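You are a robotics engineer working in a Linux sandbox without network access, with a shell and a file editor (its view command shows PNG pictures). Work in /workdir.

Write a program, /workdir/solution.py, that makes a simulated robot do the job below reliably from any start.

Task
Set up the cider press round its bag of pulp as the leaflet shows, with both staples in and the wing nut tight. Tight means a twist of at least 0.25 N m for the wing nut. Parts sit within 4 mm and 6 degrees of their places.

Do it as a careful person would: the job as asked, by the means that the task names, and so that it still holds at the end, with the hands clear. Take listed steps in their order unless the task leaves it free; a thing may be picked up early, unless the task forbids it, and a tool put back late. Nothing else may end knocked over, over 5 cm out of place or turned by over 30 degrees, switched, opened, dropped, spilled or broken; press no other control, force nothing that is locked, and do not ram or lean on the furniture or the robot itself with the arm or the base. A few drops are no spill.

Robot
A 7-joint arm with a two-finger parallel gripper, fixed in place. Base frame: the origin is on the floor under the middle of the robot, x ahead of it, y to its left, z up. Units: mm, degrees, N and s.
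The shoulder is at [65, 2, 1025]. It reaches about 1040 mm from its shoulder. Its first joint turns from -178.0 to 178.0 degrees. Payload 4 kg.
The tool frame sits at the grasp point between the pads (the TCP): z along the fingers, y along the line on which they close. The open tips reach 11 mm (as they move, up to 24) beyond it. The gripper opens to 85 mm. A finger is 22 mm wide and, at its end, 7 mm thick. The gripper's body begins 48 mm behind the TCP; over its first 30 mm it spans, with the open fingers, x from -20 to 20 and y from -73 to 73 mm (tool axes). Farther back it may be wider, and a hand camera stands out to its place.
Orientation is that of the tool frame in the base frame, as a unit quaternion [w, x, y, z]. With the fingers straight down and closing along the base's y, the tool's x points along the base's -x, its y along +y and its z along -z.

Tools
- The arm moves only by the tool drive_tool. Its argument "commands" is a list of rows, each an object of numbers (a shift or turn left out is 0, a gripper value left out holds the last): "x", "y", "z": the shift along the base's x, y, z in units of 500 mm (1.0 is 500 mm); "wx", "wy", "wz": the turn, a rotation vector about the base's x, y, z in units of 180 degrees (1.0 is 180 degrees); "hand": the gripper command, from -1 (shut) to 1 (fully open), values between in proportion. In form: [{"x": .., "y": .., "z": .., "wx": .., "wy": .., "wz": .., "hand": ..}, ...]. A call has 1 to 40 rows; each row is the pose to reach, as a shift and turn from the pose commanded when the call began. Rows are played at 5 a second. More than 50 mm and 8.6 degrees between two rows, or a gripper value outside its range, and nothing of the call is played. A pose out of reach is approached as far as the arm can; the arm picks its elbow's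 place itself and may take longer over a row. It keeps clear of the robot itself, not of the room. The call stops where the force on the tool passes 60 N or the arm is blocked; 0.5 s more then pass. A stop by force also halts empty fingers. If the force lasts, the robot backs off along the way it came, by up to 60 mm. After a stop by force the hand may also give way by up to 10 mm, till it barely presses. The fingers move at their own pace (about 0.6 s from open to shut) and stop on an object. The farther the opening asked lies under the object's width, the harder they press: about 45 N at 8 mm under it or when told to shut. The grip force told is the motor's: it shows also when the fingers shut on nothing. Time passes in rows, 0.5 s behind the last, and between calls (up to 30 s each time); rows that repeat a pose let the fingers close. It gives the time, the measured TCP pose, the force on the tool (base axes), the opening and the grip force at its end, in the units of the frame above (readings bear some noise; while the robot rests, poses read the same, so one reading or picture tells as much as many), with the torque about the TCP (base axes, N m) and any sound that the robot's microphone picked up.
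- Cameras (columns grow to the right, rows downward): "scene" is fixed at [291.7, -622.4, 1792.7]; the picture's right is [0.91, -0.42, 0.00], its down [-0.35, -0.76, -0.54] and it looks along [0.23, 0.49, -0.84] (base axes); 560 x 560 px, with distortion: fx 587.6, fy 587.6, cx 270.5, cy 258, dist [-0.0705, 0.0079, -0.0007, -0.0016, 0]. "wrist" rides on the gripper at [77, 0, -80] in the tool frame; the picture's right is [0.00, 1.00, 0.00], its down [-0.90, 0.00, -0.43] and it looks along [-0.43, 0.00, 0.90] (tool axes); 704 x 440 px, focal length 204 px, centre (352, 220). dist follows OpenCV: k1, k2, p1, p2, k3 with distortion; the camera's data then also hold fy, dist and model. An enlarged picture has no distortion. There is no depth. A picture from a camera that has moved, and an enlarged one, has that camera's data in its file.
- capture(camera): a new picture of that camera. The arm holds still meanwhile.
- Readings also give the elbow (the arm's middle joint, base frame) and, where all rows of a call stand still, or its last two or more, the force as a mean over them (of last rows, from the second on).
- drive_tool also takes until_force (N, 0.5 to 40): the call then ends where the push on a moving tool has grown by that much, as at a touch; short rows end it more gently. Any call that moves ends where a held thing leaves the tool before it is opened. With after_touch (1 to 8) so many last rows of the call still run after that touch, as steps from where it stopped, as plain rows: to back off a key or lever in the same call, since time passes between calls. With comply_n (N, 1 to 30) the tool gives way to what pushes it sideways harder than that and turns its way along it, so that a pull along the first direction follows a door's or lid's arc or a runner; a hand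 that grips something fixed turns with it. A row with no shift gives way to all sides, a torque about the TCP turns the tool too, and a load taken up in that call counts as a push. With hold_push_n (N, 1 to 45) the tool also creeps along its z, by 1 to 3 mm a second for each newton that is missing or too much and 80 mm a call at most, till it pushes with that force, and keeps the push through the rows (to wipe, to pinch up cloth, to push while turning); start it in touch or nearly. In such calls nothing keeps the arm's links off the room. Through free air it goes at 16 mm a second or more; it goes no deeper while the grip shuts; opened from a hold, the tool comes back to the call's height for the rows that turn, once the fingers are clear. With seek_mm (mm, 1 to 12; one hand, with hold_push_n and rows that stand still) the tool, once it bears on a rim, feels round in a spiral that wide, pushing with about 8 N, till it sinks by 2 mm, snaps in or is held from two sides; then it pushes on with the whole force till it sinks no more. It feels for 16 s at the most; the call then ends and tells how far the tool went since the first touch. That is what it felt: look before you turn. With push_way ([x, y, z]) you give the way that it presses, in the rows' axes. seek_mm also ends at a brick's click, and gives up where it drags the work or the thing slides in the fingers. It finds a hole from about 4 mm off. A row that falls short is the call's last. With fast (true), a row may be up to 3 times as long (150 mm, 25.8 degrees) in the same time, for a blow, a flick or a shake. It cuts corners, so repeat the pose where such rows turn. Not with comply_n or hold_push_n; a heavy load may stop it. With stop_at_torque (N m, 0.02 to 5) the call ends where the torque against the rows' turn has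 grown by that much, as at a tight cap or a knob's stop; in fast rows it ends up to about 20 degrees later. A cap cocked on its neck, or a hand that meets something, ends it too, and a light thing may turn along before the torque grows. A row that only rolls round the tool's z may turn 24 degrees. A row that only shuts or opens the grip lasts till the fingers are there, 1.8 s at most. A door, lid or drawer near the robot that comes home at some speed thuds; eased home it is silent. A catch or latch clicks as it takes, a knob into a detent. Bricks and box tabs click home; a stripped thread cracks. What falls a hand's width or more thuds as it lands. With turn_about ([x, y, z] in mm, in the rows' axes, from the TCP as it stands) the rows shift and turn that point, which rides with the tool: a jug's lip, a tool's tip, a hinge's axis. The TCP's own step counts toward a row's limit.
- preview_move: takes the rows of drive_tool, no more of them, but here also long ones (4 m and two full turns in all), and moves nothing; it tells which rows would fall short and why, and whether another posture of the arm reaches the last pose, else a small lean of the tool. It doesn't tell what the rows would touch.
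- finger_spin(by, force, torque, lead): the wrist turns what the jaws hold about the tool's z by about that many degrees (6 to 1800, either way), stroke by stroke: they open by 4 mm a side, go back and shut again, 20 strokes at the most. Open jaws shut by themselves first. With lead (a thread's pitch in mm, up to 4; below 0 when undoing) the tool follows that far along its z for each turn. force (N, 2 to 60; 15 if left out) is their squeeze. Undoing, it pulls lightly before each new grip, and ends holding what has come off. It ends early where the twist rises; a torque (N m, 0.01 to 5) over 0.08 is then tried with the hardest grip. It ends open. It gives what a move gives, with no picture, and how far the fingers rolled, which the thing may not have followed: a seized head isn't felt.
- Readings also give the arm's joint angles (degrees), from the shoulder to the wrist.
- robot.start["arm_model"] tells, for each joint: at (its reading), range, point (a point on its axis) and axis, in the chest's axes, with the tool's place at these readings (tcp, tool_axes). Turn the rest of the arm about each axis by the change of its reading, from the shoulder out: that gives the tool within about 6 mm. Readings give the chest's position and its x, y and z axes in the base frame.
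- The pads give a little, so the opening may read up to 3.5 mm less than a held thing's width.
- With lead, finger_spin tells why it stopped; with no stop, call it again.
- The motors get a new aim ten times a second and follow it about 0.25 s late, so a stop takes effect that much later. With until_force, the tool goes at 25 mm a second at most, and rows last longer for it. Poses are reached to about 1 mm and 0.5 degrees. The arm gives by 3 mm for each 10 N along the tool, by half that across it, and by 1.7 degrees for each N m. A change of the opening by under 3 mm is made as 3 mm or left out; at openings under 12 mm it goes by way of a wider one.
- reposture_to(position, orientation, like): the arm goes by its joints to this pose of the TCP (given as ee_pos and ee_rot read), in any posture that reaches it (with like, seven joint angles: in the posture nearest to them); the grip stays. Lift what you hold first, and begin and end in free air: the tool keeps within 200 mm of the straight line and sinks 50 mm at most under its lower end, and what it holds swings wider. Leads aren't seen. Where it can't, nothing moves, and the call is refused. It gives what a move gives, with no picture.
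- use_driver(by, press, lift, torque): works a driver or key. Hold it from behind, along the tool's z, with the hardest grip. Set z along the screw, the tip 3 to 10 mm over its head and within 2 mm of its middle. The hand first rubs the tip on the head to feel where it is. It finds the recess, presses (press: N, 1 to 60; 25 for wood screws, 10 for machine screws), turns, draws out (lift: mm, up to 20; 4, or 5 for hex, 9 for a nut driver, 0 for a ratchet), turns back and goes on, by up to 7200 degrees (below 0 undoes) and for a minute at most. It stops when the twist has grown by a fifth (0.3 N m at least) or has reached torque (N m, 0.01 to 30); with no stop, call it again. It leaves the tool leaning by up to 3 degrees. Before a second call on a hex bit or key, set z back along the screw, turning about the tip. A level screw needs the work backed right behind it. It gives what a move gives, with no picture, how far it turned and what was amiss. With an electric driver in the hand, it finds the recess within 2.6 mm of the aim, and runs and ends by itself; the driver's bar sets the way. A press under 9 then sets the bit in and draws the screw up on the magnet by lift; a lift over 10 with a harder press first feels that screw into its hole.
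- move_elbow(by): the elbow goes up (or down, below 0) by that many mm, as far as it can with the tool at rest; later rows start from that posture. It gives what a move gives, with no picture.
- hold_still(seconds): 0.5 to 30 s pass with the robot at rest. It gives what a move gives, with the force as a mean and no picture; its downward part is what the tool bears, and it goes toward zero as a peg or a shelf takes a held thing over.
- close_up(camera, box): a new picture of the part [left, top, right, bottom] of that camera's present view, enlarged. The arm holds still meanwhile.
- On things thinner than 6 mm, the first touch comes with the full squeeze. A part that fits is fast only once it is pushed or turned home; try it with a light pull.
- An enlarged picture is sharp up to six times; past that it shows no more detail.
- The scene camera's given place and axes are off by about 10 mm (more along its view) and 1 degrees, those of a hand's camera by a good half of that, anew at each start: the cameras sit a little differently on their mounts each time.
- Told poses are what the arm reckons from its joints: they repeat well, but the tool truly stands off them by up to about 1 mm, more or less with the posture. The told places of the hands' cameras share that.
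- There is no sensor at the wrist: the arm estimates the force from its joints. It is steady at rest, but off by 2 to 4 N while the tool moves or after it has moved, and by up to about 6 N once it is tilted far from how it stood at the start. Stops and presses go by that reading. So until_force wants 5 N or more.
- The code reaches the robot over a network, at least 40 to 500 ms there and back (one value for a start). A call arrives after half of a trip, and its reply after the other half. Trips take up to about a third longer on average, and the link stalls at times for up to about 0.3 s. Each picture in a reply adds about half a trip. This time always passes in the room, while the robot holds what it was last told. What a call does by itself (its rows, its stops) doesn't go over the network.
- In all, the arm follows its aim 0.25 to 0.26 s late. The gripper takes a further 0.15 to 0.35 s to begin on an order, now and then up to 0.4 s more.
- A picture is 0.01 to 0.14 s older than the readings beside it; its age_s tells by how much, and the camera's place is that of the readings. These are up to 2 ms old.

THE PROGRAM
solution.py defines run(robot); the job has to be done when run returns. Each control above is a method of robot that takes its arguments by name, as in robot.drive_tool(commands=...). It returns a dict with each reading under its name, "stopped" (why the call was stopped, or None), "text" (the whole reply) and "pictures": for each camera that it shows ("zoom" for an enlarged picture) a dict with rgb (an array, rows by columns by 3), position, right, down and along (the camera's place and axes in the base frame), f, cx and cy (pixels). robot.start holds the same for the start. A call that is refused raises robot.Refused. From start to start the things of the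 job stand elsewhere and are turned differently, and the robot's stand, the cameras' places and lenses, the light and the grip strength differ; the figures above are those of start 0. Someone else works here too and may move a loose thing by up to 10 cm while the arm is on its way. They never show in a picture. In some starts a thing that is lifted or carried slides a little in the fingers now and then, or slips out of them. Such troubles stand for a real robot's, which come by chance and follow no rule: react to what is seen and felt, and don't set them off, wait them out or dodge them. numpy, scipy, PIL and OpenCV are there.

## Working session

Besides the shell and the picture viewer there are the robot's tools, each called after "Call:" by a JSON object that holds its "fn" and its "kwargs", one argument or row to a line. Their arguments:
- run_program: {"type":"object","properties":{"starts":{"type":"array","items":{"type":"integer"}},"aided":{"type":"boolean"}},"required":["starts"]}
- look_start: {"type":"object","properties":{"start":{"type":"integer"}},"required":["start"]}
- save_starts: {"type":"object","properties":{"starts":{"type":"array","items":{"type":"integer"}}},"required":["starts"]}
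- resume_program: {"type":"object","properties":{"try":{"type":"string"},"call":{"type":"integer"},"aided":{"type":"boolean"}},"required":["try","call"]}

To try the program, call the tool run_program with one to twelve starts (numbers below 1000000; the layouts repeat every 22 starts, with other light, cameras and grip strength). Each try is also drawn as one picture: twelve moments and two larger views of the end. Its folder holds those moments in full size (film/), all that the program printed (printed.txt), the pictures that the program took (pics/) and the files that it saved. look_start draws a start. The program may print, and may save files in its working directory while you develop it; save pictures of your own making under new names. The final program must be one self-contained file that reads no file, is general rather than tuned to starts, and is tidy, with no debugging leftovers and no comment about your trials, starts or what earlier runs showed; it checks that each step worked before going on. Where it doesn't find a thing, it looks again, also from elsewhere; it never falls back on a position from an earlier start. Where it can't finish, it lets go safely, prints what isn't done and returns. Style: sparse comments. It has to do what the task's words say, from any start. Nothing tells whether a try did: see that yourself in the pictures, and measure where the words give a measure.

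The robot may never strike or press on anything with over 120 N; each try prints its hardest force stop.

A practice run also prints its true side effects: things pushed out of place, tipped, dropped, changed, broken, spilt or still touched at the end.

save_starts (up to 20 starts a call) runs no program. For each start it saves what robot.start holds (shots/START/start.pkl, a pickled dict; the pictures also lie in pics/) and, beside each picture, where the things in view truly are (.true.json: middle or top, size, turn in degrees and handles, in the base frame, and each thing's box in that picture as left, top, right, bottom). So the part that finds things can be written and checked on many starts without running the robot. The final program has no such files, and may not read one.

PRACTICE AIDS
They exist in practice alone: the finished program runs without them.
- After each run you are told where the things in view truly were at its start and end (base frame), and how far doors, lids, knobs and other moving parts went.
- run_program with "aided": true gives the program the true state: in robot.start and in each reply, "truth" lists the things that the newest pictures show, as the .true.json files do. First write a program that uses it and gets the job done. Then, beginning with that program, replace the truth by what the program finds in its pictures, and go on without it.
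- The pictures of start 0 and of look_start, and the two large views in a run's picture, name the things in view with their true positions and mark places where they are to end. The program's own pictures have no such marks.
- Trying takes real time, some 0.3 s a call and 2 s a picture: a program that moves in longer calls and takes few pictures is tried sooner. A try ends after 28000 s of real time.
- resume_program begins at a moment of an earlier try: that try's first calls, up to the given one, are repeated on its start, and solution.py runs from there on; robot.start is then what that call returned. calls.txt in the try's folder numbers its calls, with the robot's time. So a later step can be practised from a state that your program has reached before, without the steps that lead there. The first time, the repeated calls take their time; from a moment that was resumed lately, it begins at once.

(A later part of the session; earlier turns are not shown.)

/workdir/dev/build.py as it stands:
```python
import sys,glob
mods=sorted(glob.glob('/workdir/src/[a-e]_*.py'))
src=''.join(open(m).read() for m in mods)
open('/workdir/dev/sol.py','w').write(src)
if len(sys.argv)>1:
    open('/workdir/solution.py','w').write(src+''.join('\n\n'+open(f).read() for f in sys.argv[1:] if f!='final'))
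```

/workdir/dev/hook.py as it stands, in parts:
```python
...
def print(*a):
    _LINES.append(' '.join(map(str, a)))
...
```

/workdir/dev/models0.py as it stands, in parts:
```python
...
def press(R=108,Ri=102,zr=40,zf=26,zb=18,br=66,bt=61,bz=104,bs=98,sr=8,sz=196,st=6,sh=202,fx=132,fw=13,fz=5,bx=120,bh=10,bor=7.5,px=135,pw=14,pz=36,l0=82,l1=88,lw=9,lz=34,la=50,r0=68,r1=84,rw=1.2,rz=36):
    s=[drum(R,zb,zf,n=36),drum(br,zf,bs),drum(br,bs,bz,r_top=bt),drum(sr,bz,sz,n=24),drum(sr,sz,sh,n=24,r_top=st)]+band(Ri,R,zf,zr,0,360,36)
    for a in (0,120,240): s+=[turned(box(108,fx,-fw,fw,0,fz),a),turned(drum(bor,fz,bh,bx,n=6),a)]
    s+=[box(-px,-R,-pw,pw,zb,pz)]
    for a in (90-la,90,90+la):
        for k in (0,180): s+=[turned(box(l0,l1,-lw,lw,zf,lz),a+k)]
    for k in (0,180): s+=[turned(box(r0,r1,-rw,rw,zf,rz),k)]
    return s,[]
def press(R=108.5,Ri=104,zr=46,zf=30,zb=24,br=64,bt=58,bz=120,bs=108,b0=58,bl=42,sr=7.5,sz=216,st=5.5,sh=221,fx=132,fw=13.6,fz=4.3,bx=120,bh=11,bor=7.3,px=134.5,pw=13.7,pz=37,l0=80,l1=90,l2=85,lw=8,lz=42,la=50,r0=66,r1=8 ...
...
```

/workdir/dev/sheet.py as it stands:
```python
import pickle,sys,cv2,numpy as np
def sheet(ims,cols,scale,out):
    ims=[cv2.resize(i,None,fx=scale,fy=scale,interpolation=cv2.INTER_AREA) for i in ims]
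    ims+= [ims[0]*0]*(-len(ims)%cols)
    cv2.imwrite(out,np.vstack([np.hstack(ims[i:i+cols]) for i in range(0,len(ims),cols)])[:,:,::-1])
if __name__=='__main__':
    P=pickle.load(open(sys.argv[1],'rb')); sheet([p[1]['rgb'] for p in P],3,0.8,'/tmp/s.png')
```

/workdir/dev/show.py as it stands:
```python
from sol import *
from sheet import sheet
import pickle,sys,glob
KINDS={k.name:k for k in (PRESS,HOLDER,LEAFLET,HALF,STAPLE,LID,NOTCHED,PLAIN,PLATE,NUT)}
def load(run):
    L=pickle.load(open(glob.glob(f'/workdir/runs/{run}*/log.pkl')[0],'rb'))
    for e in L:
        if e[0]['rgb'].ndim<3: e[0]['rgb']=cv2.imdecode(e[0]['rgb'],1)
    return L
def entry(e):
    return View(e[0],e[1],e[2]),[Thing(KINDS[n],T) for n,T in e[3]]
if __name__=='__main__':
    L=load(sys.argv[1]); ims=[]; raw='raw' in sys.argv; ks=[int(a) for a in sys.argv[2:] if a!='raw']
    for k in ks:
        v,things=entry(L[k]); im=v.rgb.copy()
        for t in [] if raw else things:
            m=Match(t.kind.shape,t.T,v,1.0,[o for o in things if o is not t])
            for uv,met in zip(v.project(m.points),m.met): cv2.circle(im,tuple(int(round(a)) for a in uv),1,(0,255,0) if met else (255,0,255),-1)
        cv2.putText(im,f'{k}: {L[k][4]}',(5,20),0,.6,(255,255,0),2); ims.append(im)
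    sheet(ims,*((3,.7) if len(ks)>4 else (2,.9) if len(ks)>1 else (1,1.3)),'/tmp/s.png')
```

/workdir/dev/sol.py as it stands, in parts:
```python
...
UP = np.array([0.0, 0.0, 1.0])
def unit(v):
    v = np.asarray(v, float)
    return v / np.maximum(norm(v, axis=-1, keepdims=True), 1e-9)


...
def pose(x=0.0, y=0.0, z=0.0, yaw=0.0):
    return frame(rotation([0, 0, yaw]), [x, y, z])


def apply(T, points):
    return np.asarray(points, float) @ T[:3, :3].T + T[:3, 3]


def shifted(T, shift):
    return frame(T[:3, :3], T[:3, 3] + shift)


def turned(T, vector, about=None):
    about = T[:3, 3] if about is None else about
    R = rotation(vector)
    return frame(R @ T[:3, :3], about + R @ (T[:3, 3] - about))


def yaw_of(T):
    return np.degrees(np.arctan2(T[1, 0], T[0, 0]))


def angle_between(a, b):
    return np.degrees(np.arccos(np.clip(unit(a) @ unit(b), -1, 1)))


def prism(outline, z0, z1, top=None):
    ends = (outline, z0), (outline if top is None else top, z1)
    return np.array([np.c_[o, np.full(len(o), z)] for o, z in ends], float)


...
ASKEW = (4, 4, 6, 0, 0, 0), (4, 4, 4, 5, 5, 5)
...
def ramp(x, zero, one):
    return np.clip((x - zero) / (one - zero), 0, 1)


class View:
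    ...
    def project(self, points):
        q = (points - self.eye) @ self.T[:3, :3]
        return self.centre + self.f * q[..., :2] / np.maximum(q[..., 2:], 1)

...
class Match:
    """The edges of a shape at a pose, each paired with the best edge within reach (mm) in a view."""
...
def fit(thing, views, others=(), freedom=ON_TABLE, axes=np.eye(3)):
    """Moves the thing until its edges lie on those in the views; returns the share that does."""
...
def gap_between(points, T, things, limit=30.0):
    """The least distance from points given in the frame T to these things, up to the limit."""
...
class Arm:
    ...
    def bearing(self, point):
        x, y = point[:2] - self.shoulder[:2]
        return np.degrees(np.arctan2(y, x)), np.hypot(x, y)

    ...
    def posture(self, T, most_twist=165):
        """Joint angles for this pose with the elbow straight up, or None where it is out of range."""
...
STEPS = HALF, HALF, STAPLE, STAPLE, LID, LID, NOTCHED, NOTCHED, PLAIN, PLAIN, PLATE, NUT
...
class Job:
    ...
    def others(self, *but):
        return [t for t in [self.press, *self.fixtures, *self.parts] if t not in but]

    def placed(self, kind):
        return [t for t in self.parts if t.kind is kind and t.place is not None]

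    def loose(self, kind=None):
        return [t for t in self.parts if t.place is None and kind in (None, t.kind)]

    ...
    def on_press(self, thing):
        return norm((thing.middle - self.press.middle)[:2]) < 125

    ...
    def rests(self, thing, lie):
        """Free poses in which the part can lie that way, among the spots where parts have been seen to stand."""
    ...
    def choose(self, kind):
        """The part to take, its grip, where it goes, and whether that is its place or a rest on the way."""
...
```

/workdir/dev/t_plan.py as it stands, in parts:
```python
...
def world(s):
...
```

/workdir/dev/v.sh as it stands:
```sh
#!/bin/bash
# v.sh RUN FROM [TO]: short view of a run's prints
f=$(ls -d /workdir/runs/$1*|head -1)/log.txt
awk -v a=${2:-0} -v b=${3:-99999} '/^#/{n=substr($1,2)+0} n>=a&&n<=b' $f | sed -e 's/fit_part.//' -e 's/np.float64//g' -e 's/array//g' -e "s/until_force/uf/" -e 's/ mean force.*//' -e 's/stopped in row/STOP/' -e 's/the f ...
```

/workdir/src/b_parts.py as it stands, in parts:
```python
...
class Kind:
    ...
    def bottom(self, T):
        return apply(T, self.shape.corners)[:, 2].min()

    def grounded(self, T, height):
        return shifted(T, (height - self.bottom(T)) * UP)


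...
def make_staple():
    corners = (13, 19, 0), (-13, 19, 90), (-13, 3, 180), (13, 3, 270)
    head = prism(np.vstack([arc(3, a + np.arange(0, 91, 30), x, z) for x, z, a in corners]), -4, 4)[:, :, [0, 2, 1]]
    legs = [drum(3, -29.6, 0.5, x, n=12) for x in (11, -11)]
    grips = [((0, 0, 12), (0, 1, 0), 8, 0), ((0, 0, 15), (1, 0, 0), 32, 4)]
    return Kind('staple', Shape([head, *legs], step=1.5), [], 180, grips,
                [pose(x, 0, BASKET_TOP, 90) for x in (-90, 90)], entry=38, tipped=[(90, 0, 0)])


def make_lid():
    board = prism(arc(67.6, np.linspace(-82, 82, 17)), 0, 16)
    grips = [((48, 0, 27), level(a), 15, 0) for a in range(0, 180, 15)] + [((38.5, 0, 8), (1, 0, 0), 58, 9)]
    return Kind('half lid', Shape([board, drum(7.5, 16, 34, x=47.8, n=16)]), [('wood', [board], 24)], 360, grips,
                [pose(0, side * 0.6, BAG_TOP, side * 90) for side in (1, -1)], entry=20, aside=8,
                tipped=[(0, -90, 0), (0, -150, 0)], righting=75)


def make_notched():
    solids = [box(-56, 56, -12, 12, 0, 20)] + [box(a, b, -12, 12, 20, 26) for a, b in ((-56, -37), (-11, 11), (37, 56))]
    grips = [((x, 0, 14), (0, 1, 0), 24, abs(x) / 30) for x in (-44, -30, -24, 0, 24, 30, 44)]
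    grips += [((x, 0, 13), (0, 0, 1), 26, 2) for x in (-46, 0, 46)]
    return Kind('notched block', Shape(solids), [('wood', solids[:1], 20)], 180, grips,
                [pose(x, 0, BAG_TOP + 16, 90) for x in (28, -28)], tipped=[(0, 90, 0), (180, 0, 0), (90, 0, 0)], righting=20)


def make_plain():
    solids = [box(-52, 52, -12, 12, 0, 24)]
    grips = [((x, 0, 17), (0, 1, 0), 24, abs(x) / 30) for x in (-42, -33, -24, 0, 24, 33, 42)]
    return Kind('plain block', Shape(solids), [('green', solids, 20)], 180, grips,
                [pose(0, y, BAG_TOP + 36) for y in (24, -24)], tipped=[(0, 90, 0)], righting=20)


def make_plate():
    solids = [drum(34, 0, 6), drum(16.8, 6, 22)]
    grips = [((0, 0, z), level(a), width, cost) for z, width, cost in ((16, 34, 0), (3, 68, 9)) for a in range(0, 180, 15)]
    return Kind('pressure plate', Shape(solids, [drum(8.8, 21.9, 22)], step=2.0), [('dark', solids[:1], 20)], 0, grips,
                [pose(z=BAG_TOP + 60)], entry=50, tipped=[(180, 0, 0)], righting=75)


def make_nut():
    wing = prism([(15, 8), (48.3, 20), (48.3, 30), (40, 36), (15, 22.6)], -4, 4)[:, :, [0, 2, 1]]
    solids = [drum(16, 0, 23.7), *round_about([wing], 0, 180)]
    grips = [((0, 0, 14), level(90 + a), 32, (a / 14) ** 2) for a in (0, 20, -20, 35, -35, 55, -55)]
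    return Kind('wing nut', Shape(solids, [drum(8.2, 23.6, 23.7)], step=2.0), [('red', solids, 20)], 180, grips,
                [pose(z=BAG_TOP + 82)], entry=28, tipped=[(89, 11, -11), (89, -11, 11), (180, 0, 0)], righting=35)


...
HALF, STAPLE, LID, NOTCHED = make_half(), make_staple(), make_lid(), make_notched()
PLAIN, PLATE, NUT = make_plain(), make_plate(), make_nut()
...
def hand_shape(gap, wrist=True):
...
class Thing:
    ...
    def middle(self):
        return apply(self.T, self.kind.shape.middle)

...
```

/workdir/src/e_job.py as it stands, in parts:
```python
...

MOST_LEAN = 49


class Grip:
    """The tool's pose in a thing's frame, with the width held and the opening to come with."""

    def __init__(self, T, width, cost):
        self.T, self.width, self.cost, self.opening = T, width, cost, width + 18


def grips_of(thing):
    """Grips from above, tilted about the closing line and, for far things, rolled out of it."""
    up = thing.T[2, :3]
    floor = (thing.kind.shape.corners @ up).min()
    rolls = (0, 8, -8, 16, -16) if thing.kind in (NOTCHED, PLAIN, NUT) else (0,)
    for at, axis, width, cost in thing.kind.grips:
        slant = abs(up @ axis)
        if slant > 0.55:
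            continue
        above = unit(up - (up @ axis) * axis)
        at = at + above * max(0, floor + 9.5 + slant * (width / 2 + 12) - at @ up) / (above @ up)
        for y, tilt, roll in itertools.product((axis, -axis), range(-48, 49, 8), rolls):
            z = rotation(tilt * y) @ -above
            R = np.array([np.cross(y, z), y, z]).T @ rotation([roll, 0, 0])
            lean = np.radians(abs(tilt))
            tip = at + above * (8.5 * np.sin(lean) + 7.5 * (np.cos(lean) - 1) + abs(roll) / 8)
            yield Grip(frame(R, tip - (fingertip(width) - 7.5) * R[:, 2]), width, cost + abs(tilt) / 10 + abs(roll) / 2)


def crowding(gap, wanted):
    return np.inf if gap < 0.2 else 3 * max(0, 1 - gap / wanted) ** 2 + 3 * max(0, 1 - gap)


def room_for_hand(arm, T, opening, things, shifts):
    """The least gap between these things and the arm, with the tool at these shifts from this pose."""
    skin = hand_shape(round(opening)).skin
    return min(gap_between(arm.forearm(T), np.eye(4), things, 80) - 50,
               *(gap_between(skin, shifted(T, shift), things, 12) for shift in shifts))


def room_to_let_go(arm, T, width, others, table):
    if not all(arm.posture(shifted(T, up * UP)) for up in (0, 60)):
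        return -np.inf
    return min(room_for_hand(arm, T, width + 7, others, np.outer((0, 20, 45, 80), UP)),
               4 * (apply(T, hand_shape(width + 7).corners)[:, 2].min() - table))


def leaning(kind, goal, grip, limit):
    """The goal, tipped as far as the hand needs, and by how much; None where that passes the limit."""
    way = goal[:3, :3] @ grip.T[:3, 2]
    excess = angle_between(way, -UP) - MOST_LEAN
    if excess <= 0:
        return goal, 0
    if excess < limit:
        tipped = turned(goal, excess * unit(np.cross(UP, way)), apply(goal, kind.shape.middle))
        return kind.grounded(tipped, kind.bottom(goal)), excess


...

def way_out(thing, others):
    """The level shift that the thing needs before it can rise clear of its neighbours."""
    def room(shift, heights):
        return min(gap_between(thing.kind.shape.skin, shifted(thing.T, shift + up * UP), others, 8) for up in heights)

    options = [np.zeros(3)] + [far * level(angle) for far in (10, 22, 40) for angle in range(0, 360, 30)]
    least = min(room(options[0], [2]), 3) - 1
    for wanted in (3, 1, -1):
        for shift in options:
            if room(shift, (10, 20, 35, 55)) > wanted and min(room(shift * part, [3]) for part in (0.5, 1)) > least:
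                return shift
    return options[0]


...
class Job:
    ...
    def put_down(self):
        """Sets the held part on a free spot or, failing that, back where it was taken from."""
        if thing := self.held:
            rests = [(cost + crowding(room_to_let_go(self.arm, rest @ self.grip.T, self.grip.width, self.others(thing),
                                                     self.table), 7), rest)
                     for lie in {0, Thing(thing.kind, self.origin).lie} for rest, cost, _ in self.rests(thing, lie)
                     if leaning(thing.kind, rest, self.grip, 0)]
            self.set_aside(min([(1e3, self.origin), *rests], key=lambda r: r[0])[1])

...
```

```bash
cd /workdir/dev; W=190 ./v.sh 017_start5 250 297 | grep -v drift | cut -c1-190 | head -70
```

```text
#250 t613 work/set_in_place/release/go/go n7 p[561.2 -100.4 981.1] F[0.7 1.2 -0.4] M[-0.07, 0.13, -0.21] gap 41.2 gf 0.1 q[-14 25 -1 87 -2 60 14] 
#251 t614 work/set_in_place/release/go/go n5 p[561.9 -100.7 1041.5] F[0.3 0.5 0.4] M[-0.05, 0.03, -0.21] gap 41.2 gf 0.2 q[-14 22 -1 80 -2 70 14] 
#252 pic79 work/set_in_place
 fit plain block 0.82 moved [1.3 -0.4 0.8] [1.5 -0. -0.3] at [567.7 -76.3 908.8] yaw 0.4 tilt 1.8
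 fit plain block 0.84 moved [0.4 -0.6 -2. ] [-0.6 0.6 0.2] at [567.5 -124.8 906.1] yaw 0.1 tilt 0.3
 fit pressure plate 0.82 moved [-0.1 0. 1.7] [-0.2 -0.2 0.5] at [566.1 -100.5 934.2] yaw 30.4 tilt 0.4
 plan wing nut [696.3 -605.3 757.6] cost 19.70 (([-4.2, 8.5, 32.7]), 50, ([-43.8, 869.5, 772.3, 13.7, -32.6, 46.6]), ([-11.4, 506.6, 976.3, 4.8, -35.2, 31.7])) 0.5s
 plan wing nut [696.3 -605.3 757.6] cost 18.11 (([-4.2, 8.5, 32.7]), 50, ([-43.8, 869.5, 772.3, 13.7, -32.6, 46.6]), ([-38.6, 586.1, 772.3, 12.2, -33.2, 44. ])) 0.3s
 plan wing nut [526.9 -368.6 757.6] cost 0.16 (([0. , 0. , 30.4]), 50, ([-38.3, 595. , 770. , 0. , -0. , 83.3]), ([-11.3, 516. , 974. , -0. , -0.1, 11.1])) 0.7s
#253 t623 work/take/travel/go/go n23 p[633.9 -582. 849.9] F[0. 1. 0.4] M[-0.13, 0.05, -0.19] gap 50.0 gf 0.0 q[-54 62 -4 51 -23 39 70] 
#254 pic80 work/take
 fit wing nut 0.82 moved [1.3 0.1 -0. ] [0. 0. -0.4] at [697.5 -605.1 757.6] yaw 42.0 tilt 0.0
#255 t624 work/take/go/go n2 p[649. -586.1 828.2] F[-1. 1.3 -0.3] M[-0.12, -0.32, -0.19] gap 50.0 gf 0.1 q[-52 65 -3 48 -23 38 68] 
#256 t628 work/take/ease n15 {'uf': 10} p[686.3 -601.5 773.5] F[-0.6 0.4 0.2] M[-0.01, -0.07, -0.12] gap 50.4 gf 0.2 q[-50 76 -1 32 -22 42 64] 
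#257 pic81 work/take
 fit wing nut 0.87 moved [-0. 0.2 0. ] [0. 0. -0.1] at [697.5 -604.9 757.6] yaw 41.9 tilt 0.0
#258 t630 work/take/ease n2 {'uf': 10} p[686.8 -601.6 773. ] F[-1.1 1.6 0.4] M[-0.16, -0.2, -0.21] gap 50.4 gf 0.0 q[-50 76 -2 33 -22 41 66] 
#259 t632 work/take n4 p[686.6 -602.1 776.4] F[-0.7 0.9 3.7] M[-0.03, -0.05, -0.35] gap 31.2 gf 24.4 q[-50 76 -2 33 -22 42 66] 
#260 t635 work/take/go/go n8 p[686.3 -601.3 831.8] F[-0.2 0.3 0.3] M[-0.06, -0.11, -0.1] gap 20.8 gf 0.0 q[-50 72 -1 32 -21 46 63] STOP 8: the held thing left the tool; the commanded pose is
!! TROUBLE the arm was stopped on its way (STOP 8: the held thing left the tool; the commanded pose is now the measured one)
!! TROUBLE the wing nut left the fingers
#261 t637 work/back_off n4 p[686.2 -601.2 831.7] F[-0.1 0.3 0.3] M[-0.06, -0.09, -0.13] gap 49.6 gf 0.2 q[-50 72 -1 32 -21 46 63] 
#262 t640 work/back_off n9 p[648.5 -586.7 888.7] F[0.4 1.1 -0.6] M[-0.03, -0.04, -0.28] gap 49.6 gf 0.0 q[-52 61 -2 45 -21 44 66] 
#263 t645 fallen/look_round/look_down/travel/go/go n22 p[576.1 -491.6 1014.4] F[-0.5 2. 0.9] M[-0.37, -0.05, -0.11] gap 49.6 gf 0.1 q[-36 41 17 58 -14 58 8] 
#264 pic82 work/find_fallen/look_round/look_down
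#265 t650 fallen/look_round/look_down/travel/go/go n21 p[500.8 -602.6 993.7] F[-0.4 0.5 1.9] M[-0.13, 0.09, -0.13] gap 49.6 gf 0.1 q[-68 55 -11 37 -18 72 82] 
#266 pic83 work/find_fallen/look_round/look_down
#267 t657 fallen/look_round/look_down/travel/go/go n29 p[684.4 -410.2 992.4] F[-0.3 -1.1 0.8] M[0.25, 0.06, 0.01] gap 49.6 gf 0.2 q[-12 56 35 39 -4 71 -74] 
#268 pic84 work/find_fallen/look_round/look_down
 hunt wing nut 0.58 at [664.4 -549.3 754.8] lie 1 up [-0.22, 0.98, -0.02] 6s
 plan wing nut [664.4 -549.3 755.7] cost inf None 0.2s
 plan wing nut [664.4 -549.3 755.7] cost inf None 0.2s
!! TROUBLE no wing nut is in reach
#269 t666 work/back_off n4 p[684.4 -410.2 992.6] F[-0.2 -1.1 0.9] M[0.25, 0.06, 0.0] gap 49.6 gf 0.0 q[-12 56 35 39 -4 71 -74] 
#270 t668 work/back_off n9 p[680.9 -373.9 1052.4] F[0.8 0.7 1.3] M[-0.09, 0.01, -0.12] gap 49.6 gf 0.1 q[-10 52 36 36 -3 78 -74] 
#271 t673 _round/look_round/look_down/travel/go/go n18 p[551. -323.2 1017.6] F[1.5 0.1 0.2] M[0.01, 0.14, -0.07] gap 49.6 gf 0.0 q[-27 24 10 86 -6 47 4] 
#272 pic85 work/search_round/look_round/look_down
 plan wing nut [664.4 -549.3 755.7] cost inf None 0.2s
 plan wing nut [664.4 -549.3 755.7] cost inf None 0.2s
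!! TROUBLE no wing nut is in reach
#273 t675 work/back_off n4 p[551. -323.2 1017.6] F[1.6 0. 0.1] M[0.02, 0.15, -0.06] gap 49.6 gf 0.0 q[-27 24 10 86 -6 47 4] 
#274 t678 _round/look_round/look_down/travel/go/go n8 p[473.5 -273.3 1045.6] F[1.2 0.1 -0.2] M[0.1, 0.05, -0.02] gap 49.6 gf 0.0 q[-26 19 10 85 -4 67 4] 
#275 pic86 work/search_round/look_round/look_down
 plan wing nut [664.4 -549.3 755.7] cost inf None 0.2s
 plan wing nut [664.4 -549.3 755.7] cost inf None 0.2s
!! TROUBLE no wing nut is in reach
#276 t680 work/back_off n4 p[473.5 -273.3 1045.5] F[1.2 0.1 -0.2] M[0.09, 0.06, -0.02] gap 49.6 gf 0.0 q[-26 19 10 85 -4 67 4] 
#277 t682 _round/look_round/look_down/travel/go/go n7 p[415.3 -234.6 1052.2] F[0.8 0.5 -0.1] M[0.08, 0.08, -0.08] gap 49.6 gf 0.0 q[-25 12 10 92 -2 70 3] 
#278 pic87 work/search_round/look_round/look_down
 plan wing nut [664.4 -549.3 755.7] cost inf None 0.2s
 plan wing nut [664.4 -549.3 755.7] cost inf None 0.2s
!! TROUBLE no wing nut is in reach
#279 t685 work/back_off n4 p[415.4 -234.1 1051.7] F[0.4 0.5 -0.1] M[0.06, 0.03, -0.05] gap 49.6 gf 0.1 q[-25 12 10 92 -2 70 3] 
#280 t687 _round/look_round/look_down/travel/go/go n7 p[357. -196.2 1052.3] F[-0.5 1.7 0.2] M[-0.02, -0.23, -0.02] gap 49.6 gf 0.1 q[-24 3 10 103 0 68 1] 
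#281 pic88 work/search_round/look_round/look_down
 plan wing nut [664.4 -549.3 755.7] cost inf None 0.2s
 plan wing nut [664.4 -549.3 755.7] cost inf None 0.2s
!! TROUBLE no wing nut is in reach
#282 t689 work/back_off n4 p[357.1 -196.3 1052.3] F[-0.6 1.7 0.3] M[-0.05, -0.23, -0.02] gap 49.6 gf 0.1 q[-24 3 10 103 0 68 1] 
#283 t692 _round/look_round/look_down/travel/go/go n7 p[298. -157.4 1051.6] F[0.7 1. 0.3] M[-0.1, 0.05, 0.01] gap 49.6 gf 0.1 q[-24 -8 9 113 1 68 -1] 
#284 pic89 work/search_round/look_round/look_down
 plan wing nut [664.4 -549.3 755.7] cost inf None 0.2s
 plan wing nut [664.4 -549.3 755.7] cost inf None 0.2s
!! TROUBLE no wing nut is in reach
#285 t694 work/back_off n4 p[298. -157.3 1051.7] F[0.9 0.7 0. ] M[-0.06, 0.01, -0.02] gap 49.6 gf 0.0 q[-24 -7 9 113 1 68 -1] 
#286 t697 _round/look_round/look_down/travel/go/go n7 p[239.4 -119.2 1052.4] F[1. 0.2 0.5] M[0.03, 0.12, 0.03] gap 49.6 gf 0.0 q[-18 -18 11 120 4 72 -6] 
#287 pic90 work/search_round/look_round/look_down
 plan wing nut [664.4 -549.3 755.7] cost inf None 0.2s
 plan wing nut [664.4 -549.3 755.7] cost inf None 0.2s
!! TROUBLE no wing nut is in reach
```

```bash
cd /workdir/dev; cat t_plan.py; cat lay.py | head -40; python3 -c "
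import pickle,glob
from show import *
L=load('017_start5')
for t in L[84][5]: print(t)
" | cut -c1-330 | head -8
```

```text
from sol import *
from lay import truth,to_thing
import pickle,sys,time
np.set_printoptions(suppress=True,precision=0,linewidth=160)
class R: pass
def world(s):
    r=R(); r.start=pickle.load(open(f'../shots/{s}/start.pkl','rb')); j=Job(r)
    j.parts=[x for x in map(to_thing,truth(s)) if x]
    st=[t for t in j.parts if t.kind is STAPLE]
    m=(st[0].middle+st[1].middle)/2; d=unit(st[0].middle-st[1].middle); n=np.array([d[1],-d[0],0]); n*=np.sign(n[0]); c=m+118*n
    j.press=Thing(PRESS,pose(c[0],c[1],740,np.degrees(np.arctan2(n[1],n[0]))))
    j.fixtures=[Thing(HOLDER,t.T@pose(z=-36)) for t in st]
    for t,h in zip(st,j.fixtures): t.holder=h
    for t in j.parts:
        if t.kind is not STAPLE: t.T[2,3]=740
    j.trodden=[t.middle[:2] for t in j.parts]
    return j
if __name__=='__main__':
  for s in map(int,sys.argv[1:]):
    j=world(s); out=[]; t0=time.time()
    for kind in STEPS:
        for _ in range(3):
            try: grip,goal,thing,final=j.choose(kind)
            except Trouble as e:
                out.append(kind.name[:5]+' NONE'); final=True
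                if not j.loose(kind): break
                thing=j.loose(kind)[0]; goal=j.goals(kind)[0][0]
            else:
                a=angle_between(grip.T[:3,2],-UP)
                if a>8.5 or not final or grip.cost>2.5: out.append(f'{kind.name[:5]} {grip.cost:.1f}/{a:.0f}'+('' if final else f' RELAY{goal[:2,3]}'))
            thing.T=goal
            if final: thing.place=int(np.argmin([norm((j.press.T @ place - goal)[:3] @ [*kind.shape.middle, 1]) for place in kind.places])); break
    print(s,' | '.join(out),round(time.time()-t0))
import json,numpy as np,cv2,pickle
import sys
sys.path.insert(0,'/workdir/dev')
from sol import *
KN={'basket half':HALF,'locking staple':STAPLE,'half lid':LID,'notched block':NOTCHED,'plain block':PLAIN,'pressure plate':PLATE,'wing nut':NUT}
def to_thing(t):
    k=KN.get(t['name'])
    if k is None: return None
    T=pose(*t['centre'],t['yaw'])@pose(*(-k.shape.middle))
    return Thing(k,T)
def truth(s):
    out={}
    for c in('wrist','scene'):
        for t in json.load(open(f'/workdir/shots/{s}/pics/000_{c}.true.json'))['things']:
            out[(t['name'],tuple(t['centre']))]=t
    return list(out.values())
if __name__=='__main__':
    tiles=[]
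    for s in range(22):
        im=np.full((260,460,3),255,np.uint8)
        px=lambda p:np.c_[230-p[:,1]/2.7,260-(p[:,0]-300)/2.7].round().astype(np.int32)
        for t in truth(s):
            th=to_thing(t)
            if th is None:
                p=px(np.array([t['centre']]))[0]; cv2.circle(im,tuple(int(v) for v in p),4,(0,0,0),-1); print(s,t['name'],t['centre'],t['yaw']); continue
            col={HALF:(0,100,200),STAPLE:(0,0,0),LID:(0,200,200),NOTCHED:(200,100,0),PLAIN:(0,160,0),PLATE:(90,90,90),NUT:(0,0,255)}[th.kind]
            for so in th.kind.shape.solids:
                cv2.fillConvexPoly(im,cv2.convexHull(px(apply(th.T,so.reshape(-1,3)))),col)
        st=[np.array(t['centre']) for t in truth(s) if t['name']=='locking staple']
        if len(st)==2:
            m=(st[0]+st[1])/2; d=unit(st[0]-st[1]); n=np.array([d[1],-d[0],0]); n*=np.sign(n[0]); c=m+118*n
            cv2.circle(im,tuple(int(v) for v in px(c[None])[0]),40,(0,0,160),1)
        for r in (780,900):
            cv2.circle(im,tuple(int(v) for v in px(np.array([[60,0,0]]))[0]),int((r-60)/2.7),(200,200,200),1)
        cv2.putText(im,str(s),(5,20),0,.7,(0,0,0),2); cv2.rectangle(im,(0,0),(459,259),(0,0,0))
        tiles.append(im)
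    tiles+= [tiles[0]*0]*2
    cv2.imwrite('/tmp/lay.png',np.vstack([np.hstack(tiles[i:i+4]) for i in range(0,24,4)]))
{'name': 'basket half', 'centre': [565.0, -141.0, 823.0], 'size': [77.0, 198.0, 102.0], 'yaw': -90.0, 'tilt': 0, 'foot_top_z': [772.0, 874.0]}
{'name': 'locking staple', 'centre': [476.0, -100.0, 870.0], 'size': [32.0, 8.0, 52.0], 'yaw': -90.0, 'tilt': 0, 'foot_top_z': [844.0, 896.0]}
{'name': 'half lid', 'centre': [565.0, -140.0, 879.0], 'size': [58.0, 134.0, 34.0], 'yaw': -89.0, 'tilt': 0, 'foot_top_z': [862.0, 896.0]}
{'name': 'notched block', 'centre': [593.0, -100.0, 891.0], 'size': [112.0, 24.0, 26.0], 'yaw': 90.0, 'tilt': 0, 'foot_top_z': [878.0, 904.0]}
{'name': 'plain block', 'centre': [566.0, -76.0, 910.0], 'size': [104.0, 24.0, 24.0], 'yaw': -179.0, 'tilt': 0, 'foot_top_z': [898.0, 922.0]}
{'name': 'basket half', 'centre': [565.0, -60.0, 823.0], 'size': [77.0, 198.0, 102.0], 'yaw': 90.0, 'tilt': 0, 'foot_top_z': [772.0, 874.0]}
{'name': 'locking staple', 'centre': [654.0, -100.0, 870.0], 'size': [32.0, 8.0, 52.0], 'yaw': 91.0, 'tilt': 0, 'foot_top_z': [844.0, 896.0]}
{'name': 'half lid', 'centre': [564.0, -61.0, 879.0], 'size': [58.0, 134.0, 34.0], 'yaw': 91.0, 'tilt': 0, 'foot_top_z': [862.0, 896.0]}
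```

```bash
cd /workdir/dev; python3 show.py 017_start5 81 82 83 47 48 49; W=150 ./v.sh 017_start5 146 150 | grep -v drift
```

```text
#146 t364 fallen/look_round/look_down/travel/go/go n22 p[571.1 -106. 1021.5] F[0.4 -0.3 0.5] M[0.01, -0.04, 0.08] gap 32.8 gf 0.1 q[16 32 26 74 8 76 -
#147 pic49 work/find_fallen/look_round/look_down
 hunt half lid 0.86 at [546. -272.6 756.3] lie 0 up [-0.03, -0.0, 1.0] 8s
 plan half lid [546.4 -272.9 756.6] cost 0.00 (([48. , 0. , 44.3]), 33, ([-29.1, 548.6, 783.9, 0. , -0. , 33.2]), ([-5.9, 508.9, 905.9, -0. , -0.1, -3
#148 t378 work/take/travel/go/go n23 p[538.1 -265.1 879.3] F[0.2 0.6 1.1] M[-0.14, -0.01, 0.14] gap 32.8 gf 0.0 q[-29 41 0 79 0 61 33] 
#149 pic50 work/take
 fit half lid 0.88 moved [-0.3 0.6 -0. ] [0. 0. -0.1] at [546.2 -272.3 756.6] yaw 139.0 tilt 0.0
#150 t380 work/take/go/go n2 p[537.7 -266. 854.7] F[0.2 1. -0.6] M[-0.27, -0.04, 0.03] gap 32.8 gf 0.1 q[-29 42 0 81 0 57 34] 
```

View /tmp/s.png

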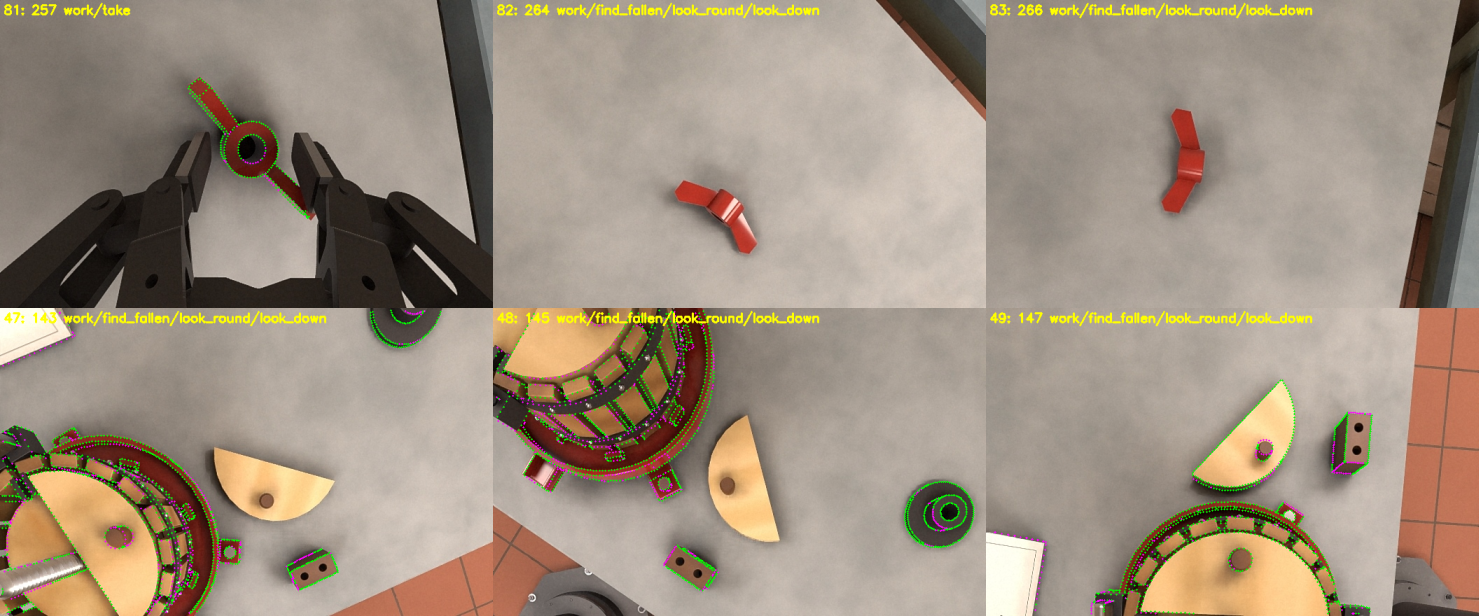

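```bash
cd /workdir/dev; cat > t_tip.py <<'EOF'
from t_plan import *
import collections
KS={'half':HALF,'staple':STAPLE,'lid':LID,'notched':NOTCHED,'plain':PLAIN,'plate':PLATE,'nut':NUT}
def advance(j,kind):
    for k in STEPS[:STEPS.index(kind)]:
        t=j.loose(k)[0]; t.place=len(j.placed(k)); t.T=j.press.T@k.places[t.place]; t.holder=None
def trial(s,kind,lie,rng,verbose=False):
    j=world(s); advance(j,kind)
    ts=j.loose(kind); t=ts[rng.integers(len(ts))]
    for o in ts:
        if o is not t: o.place=0; o.T=j.press.T@kind.places[0]; o.holder=None
    t.holder=None; p0=t.middle[:2]
    for _ in range(200):
        f=rng.uniform(0,1)**2; p=p0+f*(j.press.middle[:2]-p0)+rng.normal(0,30,2)
        t.T=pose(*p,740,rng.uniform(0,360))@kind.rests[lie]
        if gap_between(kind.shape.skin,t.T,j.others(t))>1 and not j.on_press(t) and p[0]>345: break
    out=[f'r{j.arm.bearing(t.middle)[1]:.0f} gap{gap_between(kind.shape.skin,t.T,j.others(t)):.0f}']
    for _ in range(5):
        try: grip,goal,thing,final=j.choose(kind)
        except Trouble: return False,out+['NONE']
        if final: return True,out
        t.T=goal; l=t.lie; lean=angle_between(goal[2,:3],kind.rests[0][2,:3])
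        if lean<=kind.righting+.1: l=0
        out.append(f'->{l}'+(f'({lean:.0f})' if l==0 and lean>1 else '')+f' c{grip.cost:.0f}')
        if kind is STAPLE and l==0: t.holder=min(j.fixtures,key=lambda h:norm(h.middle-t.middle))
        elif l==0: t.T=pose(*t.middle[:2],740,yaw_of(t.T))@kind.rests[0]
    return False,out+['LOOP']
if __name__=='__main__':
    n=int(sys.argv[1])
    for name in sys.argv[2:]:
        kind=KS[name]
        for lie in range(1,len(kind.rests)):
            rng=np.random.default_rng(lie); t0=time.time()
            res=[trial(int(rng.integers(22)),kind,lie,rng) for _ in range(n)]
            print(name,lie,f'{sum(r[0] for r in res)}/{n} {(time.time()-t0)/n:.0f}s','| ok:',' ; '.join(' '.join(r[1][1:]) for r in res if r[0])[:130],'| bad:',' ; '.join(' '.join(r[1]) for r in res if not r[0])[:200],flush=True)
EOF
export OMP_NUM_THREADS=1; (timeout 550 python3 t_tip.py 12 staple nut plate lid > /tmp/a.txt 2>&1 &) ; timeout 550 python3 t_tip.py 10 notched plain half > /tmp/b.txt 2>&1; sleep 5; cat /tmp/a.txt /tmp/b.txt
```

```text
staple 1 8/12 1s | ok: ->1 c4 ->0 c9 ; ->1 c4 ->0 c9 ; ->1 c4 ->0 c9 ; ->1 c4 ->0 c9 ; ->1 c5 ->0 c9 ; ->1 c4 ->0 c9 ; ->1 c4 ->0 c9 ; ->1 c4 ->0 c9 | bad: r432 gap4 NONE ; r489 gap3 NONE ; r353 gap20 NONE ; r509 gap3 NONE
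nut 1 0/12 3s | ok:  | bad: r566 gap30 NONE ; r684 gap30 NONE ; r807 gap30 NONE ; r643 gap30 NONE ; r617 gap30 NONE ; r505 gap30 NONE ; r687 gap30 NONE ; r703 gap30 NONE ; r581 gap30 NONE ; r688 gap25 NONE ; r623 gap3 NONE ; r48
nut 2 0/12 3s | ok:  | bad: r637 gap11 NONE ; r625 gap16 NONE ; r610 gap30 NONE ; r749 gap30 NONE ; r565 gap30 NONE ; r643 gap25 NONE ; r661 gap30 NONE ; r682 gap30 NONE ; r672 gap13 NONE ; r643 gap14 NONE ; r620 gap30 NONE ; r7
notched 1 10/10 2s | ok: ->0 c5 ; ->0(17) c4 ; ->0(9) c3 ; ->0(9) c5 ; ->0(9) c3 ; ->0(17) c2 ; ->0(9) c3 ; ->0 c4 ; ->0 c4 ; ->0(9) c3 | bad: 
notched 2 10/10 6s | ok: ->2 c0 ->1 c10 ->0 c4 ; ->2 c0 ->1 c10 ->0 c4 ; ->2 c0 ->1 c14 ->0(17) c2 ; ->1 c10 ->0 c4 ; ->2 c0 ->1 c9 ->0(17) c2 ; ->1 c10 -> | bad: 
notched 3 10/10 3s | ok: ->1 c7 ->0(9) c3 ; ->1 c7 ->0 c4 ; ->1 c11 ->0(9) c3 ; ->1 c7 ->0(9) c3 ; ->1 c7 ->0(17) c7 ; ->1 c7 ->0(17) c2 ; ->1 c7 ->0(9) c3 | bad: 
plain 1 10/10 3s | ok: ->0 c4 ; ->0 c4 ; ->0(18) c11 ; ->0 c4 ; ->0 c4 ; ->0(17) c7 ; ->0 c4 ; ->0(17) c4 ; ->0(9) c7 ; ->1 c0 ->0 c4 | bad: 
half 1 10/10 1s | ok: ->0(17) c11 ; ->0 c9 ; ->0 c9 ; ->0 c9 ; ->0 c9 ; ->0 c9 ; ->0 c9 ; ->1 c9 ->0(17) c11 ; ->0 c9 ; ->0 c9 | bad: 
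half 2 5/10 1s | ok: ->0(9) c7 ; ->0 c8 ; ->0 c8 ; ->0 c8 ; ->0 c8 | bad: r663 gap30 NONE ; r694 gap9 NONE ; r689 gap4 NONE ; r624 gap7 NONE ; r558 gap28 NONE
half 3 10/10 7s | ok: ->1 c14 ->0(9) c12 ; ->3 c9 ->1 c14 ->0(9) c12 ; ->3 c9 ->1 c14 ->0(9) c12 ; ->1 c14 ->0(17) c11 ; ->3 c9 ->1 c14 ->1 c9 ->0(17) c | bad: 
```

```bash
sleep 100; cut -c1-330 /tmp/a.txt | tail -n +4
```

```text
(no output)
```

```bash
cd /workdir/dev; pgrep -fa t_tip; cut -c1-200 /tmp/a.txt; export OMP_NUM_THREADS=1; timeout 250 python3 t_tip.py 6 plate | cut -c1-300 & timeout 250 python3 t_tip.py 6 lid | cut -c1-300; wait
```

```text
4369 timeout 550 python3 t_tip.py 12 staple nut plate lid
staple 1 8/12 1s | ok: ->1 c4 ->0 c9 ; ->1 c4 ->0 c9 ; ->1 c4 ->0 c9 ; ->1 c4 ->0 c9 ; ->1 c5 ->0 c9 ; ->1 c4 ->0 c9 ; ->1 c4 ->0 c9 ; ->1 c4 ->0 c9 | bad: r432 gap4 NONE ; r489 gap3 NONE ; r353 gap20
nut 1 0/12 3s | ok:  | bad: r566 gap30 NONE ; r684 gap30 NONE ; r807 gap30 NONE ; r643 gap30 NONE ; r617 gap30 NONE ; r505 gap30 NONE ; r687 gap30 NONE ; r703 gap30 NONE ; r581 gap30 NONE ; r688 gap25
nut 2 0/12 3s | ok:  | bad: r637 gap11 NONE ; r625 gap16 NONE ; r610 gap30 NONE ; r749 gap30 NONE ; r565 gap30 NONE ; r643 gap25 NONE ; r661 gap30 NONE ; r682 gap30 NONE ; r672 gap13 NONE ; r643 gap14
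lid 1 0/6 6s | ok:  | bad: r526 gap30 NONE ; r439 gap13 NONE ; r641 gap30 NONE ; r665 gap30 NONE ; r347 gap27 NONE ; r505 gap20 NONE
```

```bash
cd /workdir/dev; pkill -f t_tip; cat > /tmp/n.py <<'EOF'
import sys; sys.path.insert(0,'/workdir/dev')
from show import *
np.set_printoptions(suppress=True,precision=1,linewidth=160)
L=load('017_start5')
vs=[entry(L[k])[0] for k in (82,83,84)]
nut=[t for t in entry(L[85])[1] if t.kind is NUT][0]
print(fit(nut,vs,(),ASKEW),nut.T)
ims=[]
for v in vs:
    c=v.project(nut.middle); s=5; M=np.float32([[s,0,300-s*c[0]],[0,s,300-s*c[1]]])
    im=cv2.warpAffine(v.rgb,M,(600,600),flags=cv2.INTER_CUBIC)
    m=Match(NUT.shape,nut.T,v,1)
    for uv in v.project(m.points): cv2.circle(im,tuple(int(round(a)) for a in (uv-c)*s+300),2,(0,255,0),-1)
    ims.append(im)
sheet(ims,3,.8,'/tmp/s.png')
EOF
python3 /tmp/n.py
```

```text
0.6456241032998565 [[  -1.    -0.2   -0.1  666.7]
 [  -0.1   -0.     1.  -567.2]
 [  -0.2    1.    -0.   754.9]
 [   0.     0.     0.     1. ]]
```

View /tmp/s.png

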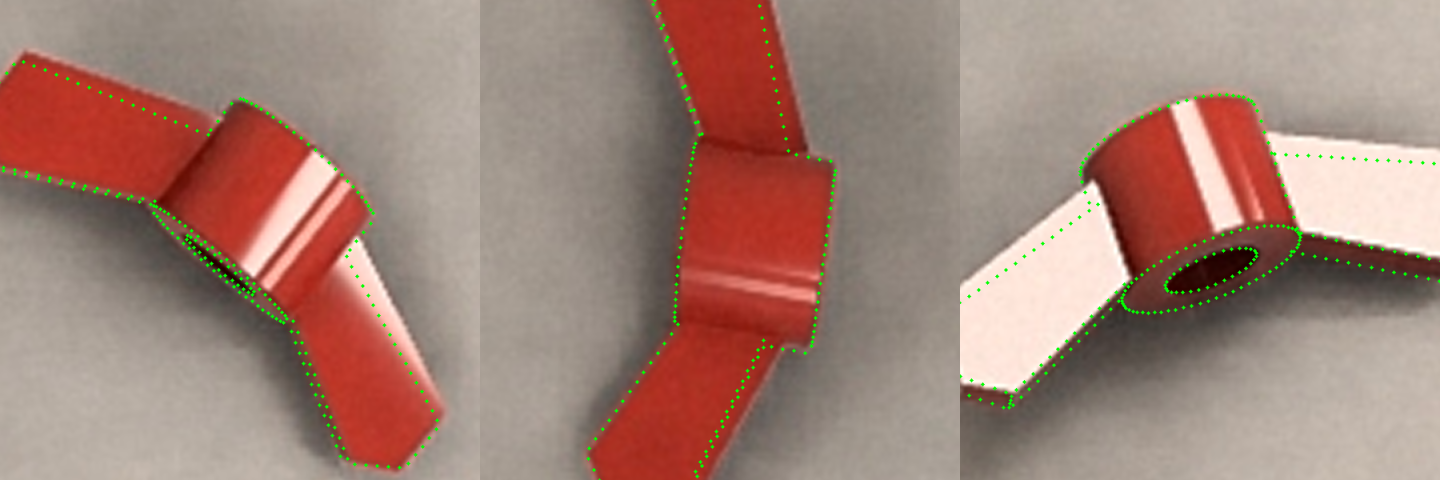

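```bash
cd /workdir; cp -r src src_bak3; python3 - <<'EOF'
import re
p='src/b_parts.py'; s=open(p).read()
s=s.replace("""    wing = prism([(15, 8), (48.3, 20), (48.3, 30), (40, 36), (15, 22.6)], -4, 4)[:, :, [0, 2, 1]]""","""    wing = prism([(15, 5), (48.3, 19), (48.3, 30), (40, 36), (15, 22.6)], -4, 4)[:, :, [0, 2, 1]]""")
s=s.replace("""for a in (0, 20, -20, 35, -35, 55, -55)]
""","""for a in (0, 20, -20, 35, -35)]
    grips += [((side * 34, 0, 22.8), (-side * 0.43, 0, 0.9), 18, 3) for side in (1, -1)]
    grips += [((0, side * 12, 12), (0, 0, 1), 24, 5) for side in (1, -1)]
""")
s=s.replace("""tipped=[(89, 11, -11), (89, -11, 11), (180, 0, 0)], righting=35)""","""tipped=[(89, 11, -11), (89, -11, 11)], righting=30)""")
s=s.replace("""for a in range(0, 180, 15)] + [((38.5, 0, 8), (1, 0, 0), 58, 9)]
""","""for a in range(0, 180, 15)] + [((38.5, 0, 8), (1, 0, 0), 58, 9)]
    grips += [((x, side * y, 8), (0, 0, 1), 16, 3) for x, y in ((52, 30), (25, 50)) for side in (1, -1)]
""")
s=s.replace("tipped=[(0, -90, 0), (0, -150, 0)], righting=75)","tipped=[(0, -90, 0), (0, -150, 0)], righting=65)")
s=s.replace("entry=50, tipped=[(180, 0, 0)], righting=75)","entry=50, tipped=[(180, 0, 0)], righting=70)")
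s=s.replace("""((0, 0, 15), (1, 0, 0), 32, 4)]""","""((0, 0, 15), (1, 0, 0), 32, 4), ((0, 0, -3.8), (0, 0, 1), 52, 6)]""")
s=s.replace("""tipped=[(0, 90, 0), (180, 0, 0), (90, 0, 0)], righting=20)""","""tipped=[(0, 90, 0), (180, 0, 0), (90, 0, 0)], righting=30)""")
s=s.replace("""tipped=[(0, 90, 0)], righting=20)""","""tipped=[(0, 90, 0)], righting=30)""")
open(p,'w').write(s)

p='src/e_job.py'; s=open(p).read()
a=s.index("MOST_LEAN = 49"); b=s.index("class Grip:")
s=s[:a]+"MOST_LEAN = 68\n\n\n"+s[b:]
a=s.index("def leaning("); b=s.index("def way_out(")
s=s[:a]+'''def off_table(T, gap, table):
    return apply(T, hand_shape(round(gap)).corners)[:, 2].min() - table


def leaning(kind, goal, grip, limit, table):
    """The goal, tipped as far as the hand needs to stay off the table, and by how much; None past the limit."""
    way = goal[:3, :3] @ grip.T[:3, 2]
    for lean in range(0, limit + 1, 5):
        if angle_between(way, -UP) - lean < MOST_LEAN:
            tipped = turned(goal, lean * unit(np.cross(UP, way)), apply(goal, kind.shape.middle))
            tipped = kind.grounded(tipped, kind.bottom(goal)) if lean else goal
            if off_table(tipped @ grip.T, grip.width + 7, table) > (3 if lean < limit else 0.2):
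                return tipped, lean


def strain(arm, T):
    """The cost of holding the tool like this: it grows near the wrist's limits and its straight position."""
    if (joints := arm.posture(T)) is None:
        return np.inf
    roll, pitch, twist = np.abs(joints[4:])
    return 0.4 * (twist / 165) ** 4 + 2 * (roll / 90) ** 2 + 2 * ramp(pitch, 25, 0)


def cost_of_taking(arm, thing, grip, others, table):
    """Also chooses how far the fingers open."""
    T, costs = thing.T @ grip.T, {}
    way_in = np.outer((0, 20, 45, 80), -T[:3, 2])
    for side, cost in ((9, 0), (5, 0.5), (2.5, 2)):
        opening = min(grip.width + 2 * side, 84)
        cost += crowding(off_table(T, opening, table), 2)
        for things, shifts, wanted in (([thing], way_in, 3), (others, [*way_in, way_in[-1] + 90 * UP], 10)):
            cost += crowding(room_for_hand(arm, T, opening, things, shifts), wanted) if cost < np.inf else 0
        costs[opening] = cost
        if cost < 2 - side / 6:
            break
    grip.opening = min(costs, key=costs.get)
    return costs[grip.opening]


def plan(arm, thing, goals, others, table):
    """The cheapest grip that takes the thing to one of the goals (pose, cost, lean allowed): cost, grip and goal."""
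    best, kind = (np.inf, None, None), thing.kind
    for grip in sorted(grips_of(thing), key=lambda g: g.cost):
        T = thing.T @ grip.T
        start = grip.cost + strain(arm, T)
        if start > best[0] - 0.2 or start == np.inf or off_table(T, grip.width + 5, table) < 0:
            continue
        if not arm.posture(shifted(T, (60 if kind is HALF else 35) * UP)):
            continue
        ends, tippings = [], {}
        for goal, cost, limit in goals:
            if (lie := (*goal[2].round(3), limit)) not in tippings:
                tipped = leaning(kind, goal, grip, limit, table)
                tippings[lie] = tipped and (inv(goal) @ tipped[0], tipped[1])
            if tippings[lie]:
                goal, lean = goal @ tippings[lie][0], tippings[lie][1]
                ends.append((cost + lean / 10 + strain(arm, goal @ grip.T), goal))
        ends.sort(key=lambda e: e[0])
        if ends and start + ends[0][0] < best[0]:
            start += cost_of_taking(arm, thing, grip, others, table)
            for cost, goal in ends:
                if start + cost < best[0] - 0.2:
                    cost += crowding(room_to_let_go(arm, goal @ grip.T, grip.width, others, table), 7)
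                    best = min(best, (start + cost, grip, goal), key=lambda o: o[0])
    return best


'''+s[b:]
s=s.replace("""               4 * (apply(T, hand_shape(width + 7).corners)[:, 2].min() - table))""","""               4 * off_table(T, width + 7, table))""")
s=s.replace("""def room_to_let_go(""","""def off_table(T, gap, table):
    return apply(T, hand_shape(round(gap)).corners)[:, 2].min() - table


def room_to_let_go(""",1)
a=s.index("def off_table(",s.index("def room_to_let_go(")); b=s.index("def leaning(")
s=s[:a]+s[b:]
s=s.replace("if leaning(thing.kind, rest, self.grip, 0)]","if leaning(thing.kind, rest, self.grip, 0, self.table)]")
s=s.replace("rolls = (0, 8, -8, 16, -16) if thing.kind in (NOTCHED, PLAIN, NUT) else (0,)","rolls = (0, 8, -8, 16, -16) if thing.kind in (NOTCHED, PLAIN, NUT) or thing.lie else (0,)")
s=s.replace("range(-48, 49, 8), rolls)","range(-56, 57, 8), rolls)")
open(p,'w').write(s)
EOF
cd dev; python3 build.py; export OMP_NUM_THREADS=1; timeout 400 python3 t_tip.py 6 plate staple nut | cut -c1-300 & timeout 400 python3 t_tip.py 6 lid notched | cut -c1-300; wait
```

```text
plate 1 6/6 1s | ok: ->0(70) c14 ; ->0(70) c14 ; ->0(70) c14 ; ->0(70) c14 ; ->0(70) c14 ; ->0(70) c14 | bad: 
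staple 1 4/6 1s | ok: ->1 c6 ->0 c7 ; ->1 c4 ->0 c6 ; ->1 c4 ->0 c7 ; ->0 c6 | bad: r432 gap4 NONE ; r489 gap3 NONE
nut 1 6/6 0s | ok: ->0(20) c3 ; ->0(20) c3 ; ->0(25) c4 ; ->0(20) c3 ; ->0(20) c3 ; ->0(20) c3 | bad: 
nut 2 6/6 1s | ok: ->0(20) c3 ; ->1 c4 ->0(20) c3 ; ->1 c3 ->0(20) c3 ; ->0(20) c3 ; ->1 c3 ->0(20) c3 ; ->1 c3 ->0(20) c3 | bad: 
lid 1 6/6 1s | ok: ->0(30) c3 ; ->0(30) c3 ; ->0(30) c3 ; ->0(30) c3 ; ->0(30) c3 ; ->0(30) c3 | bad: 
lid 2 4/6 8s | ok: ->0(65) c14 ; ->0(65) c22 ; ->0(65) c14 ; ->0(65) c14 | bad: r597 gap10 NONE ; r660 gap17 NONE
notched 1 6/6 1s | ok: ->0(25) c0 ; ->0(25) c0 ; ->0(25) c0 ; ->0(25) c1 ; ->0(25) c0 ; ->0(25) c0 | bad: 
notched 2 6/6 1s | ok: ->1 c2 ->0(25) c0 ; ->1 c2 ->0(25) c0 ; ->1 c3 ->0(20) c1 ; ->1 c2 ->0(25) c0 ; ->1 c7 ->0(25) c0 ; ->1 c2 ->0(25) c0 | bad: 
notched 3 6/6 2s | ok: ->1 c4 ->0(25) c0 ; ->1 c4 ->0(25) c0 ; ->1 c5 ->0(25) c0 ; ->1 c4 ->0(25) c0 ; ->1 c4 ->0(25) c0 ; ->1 c4 ->0(20) c1 | bad: 
```

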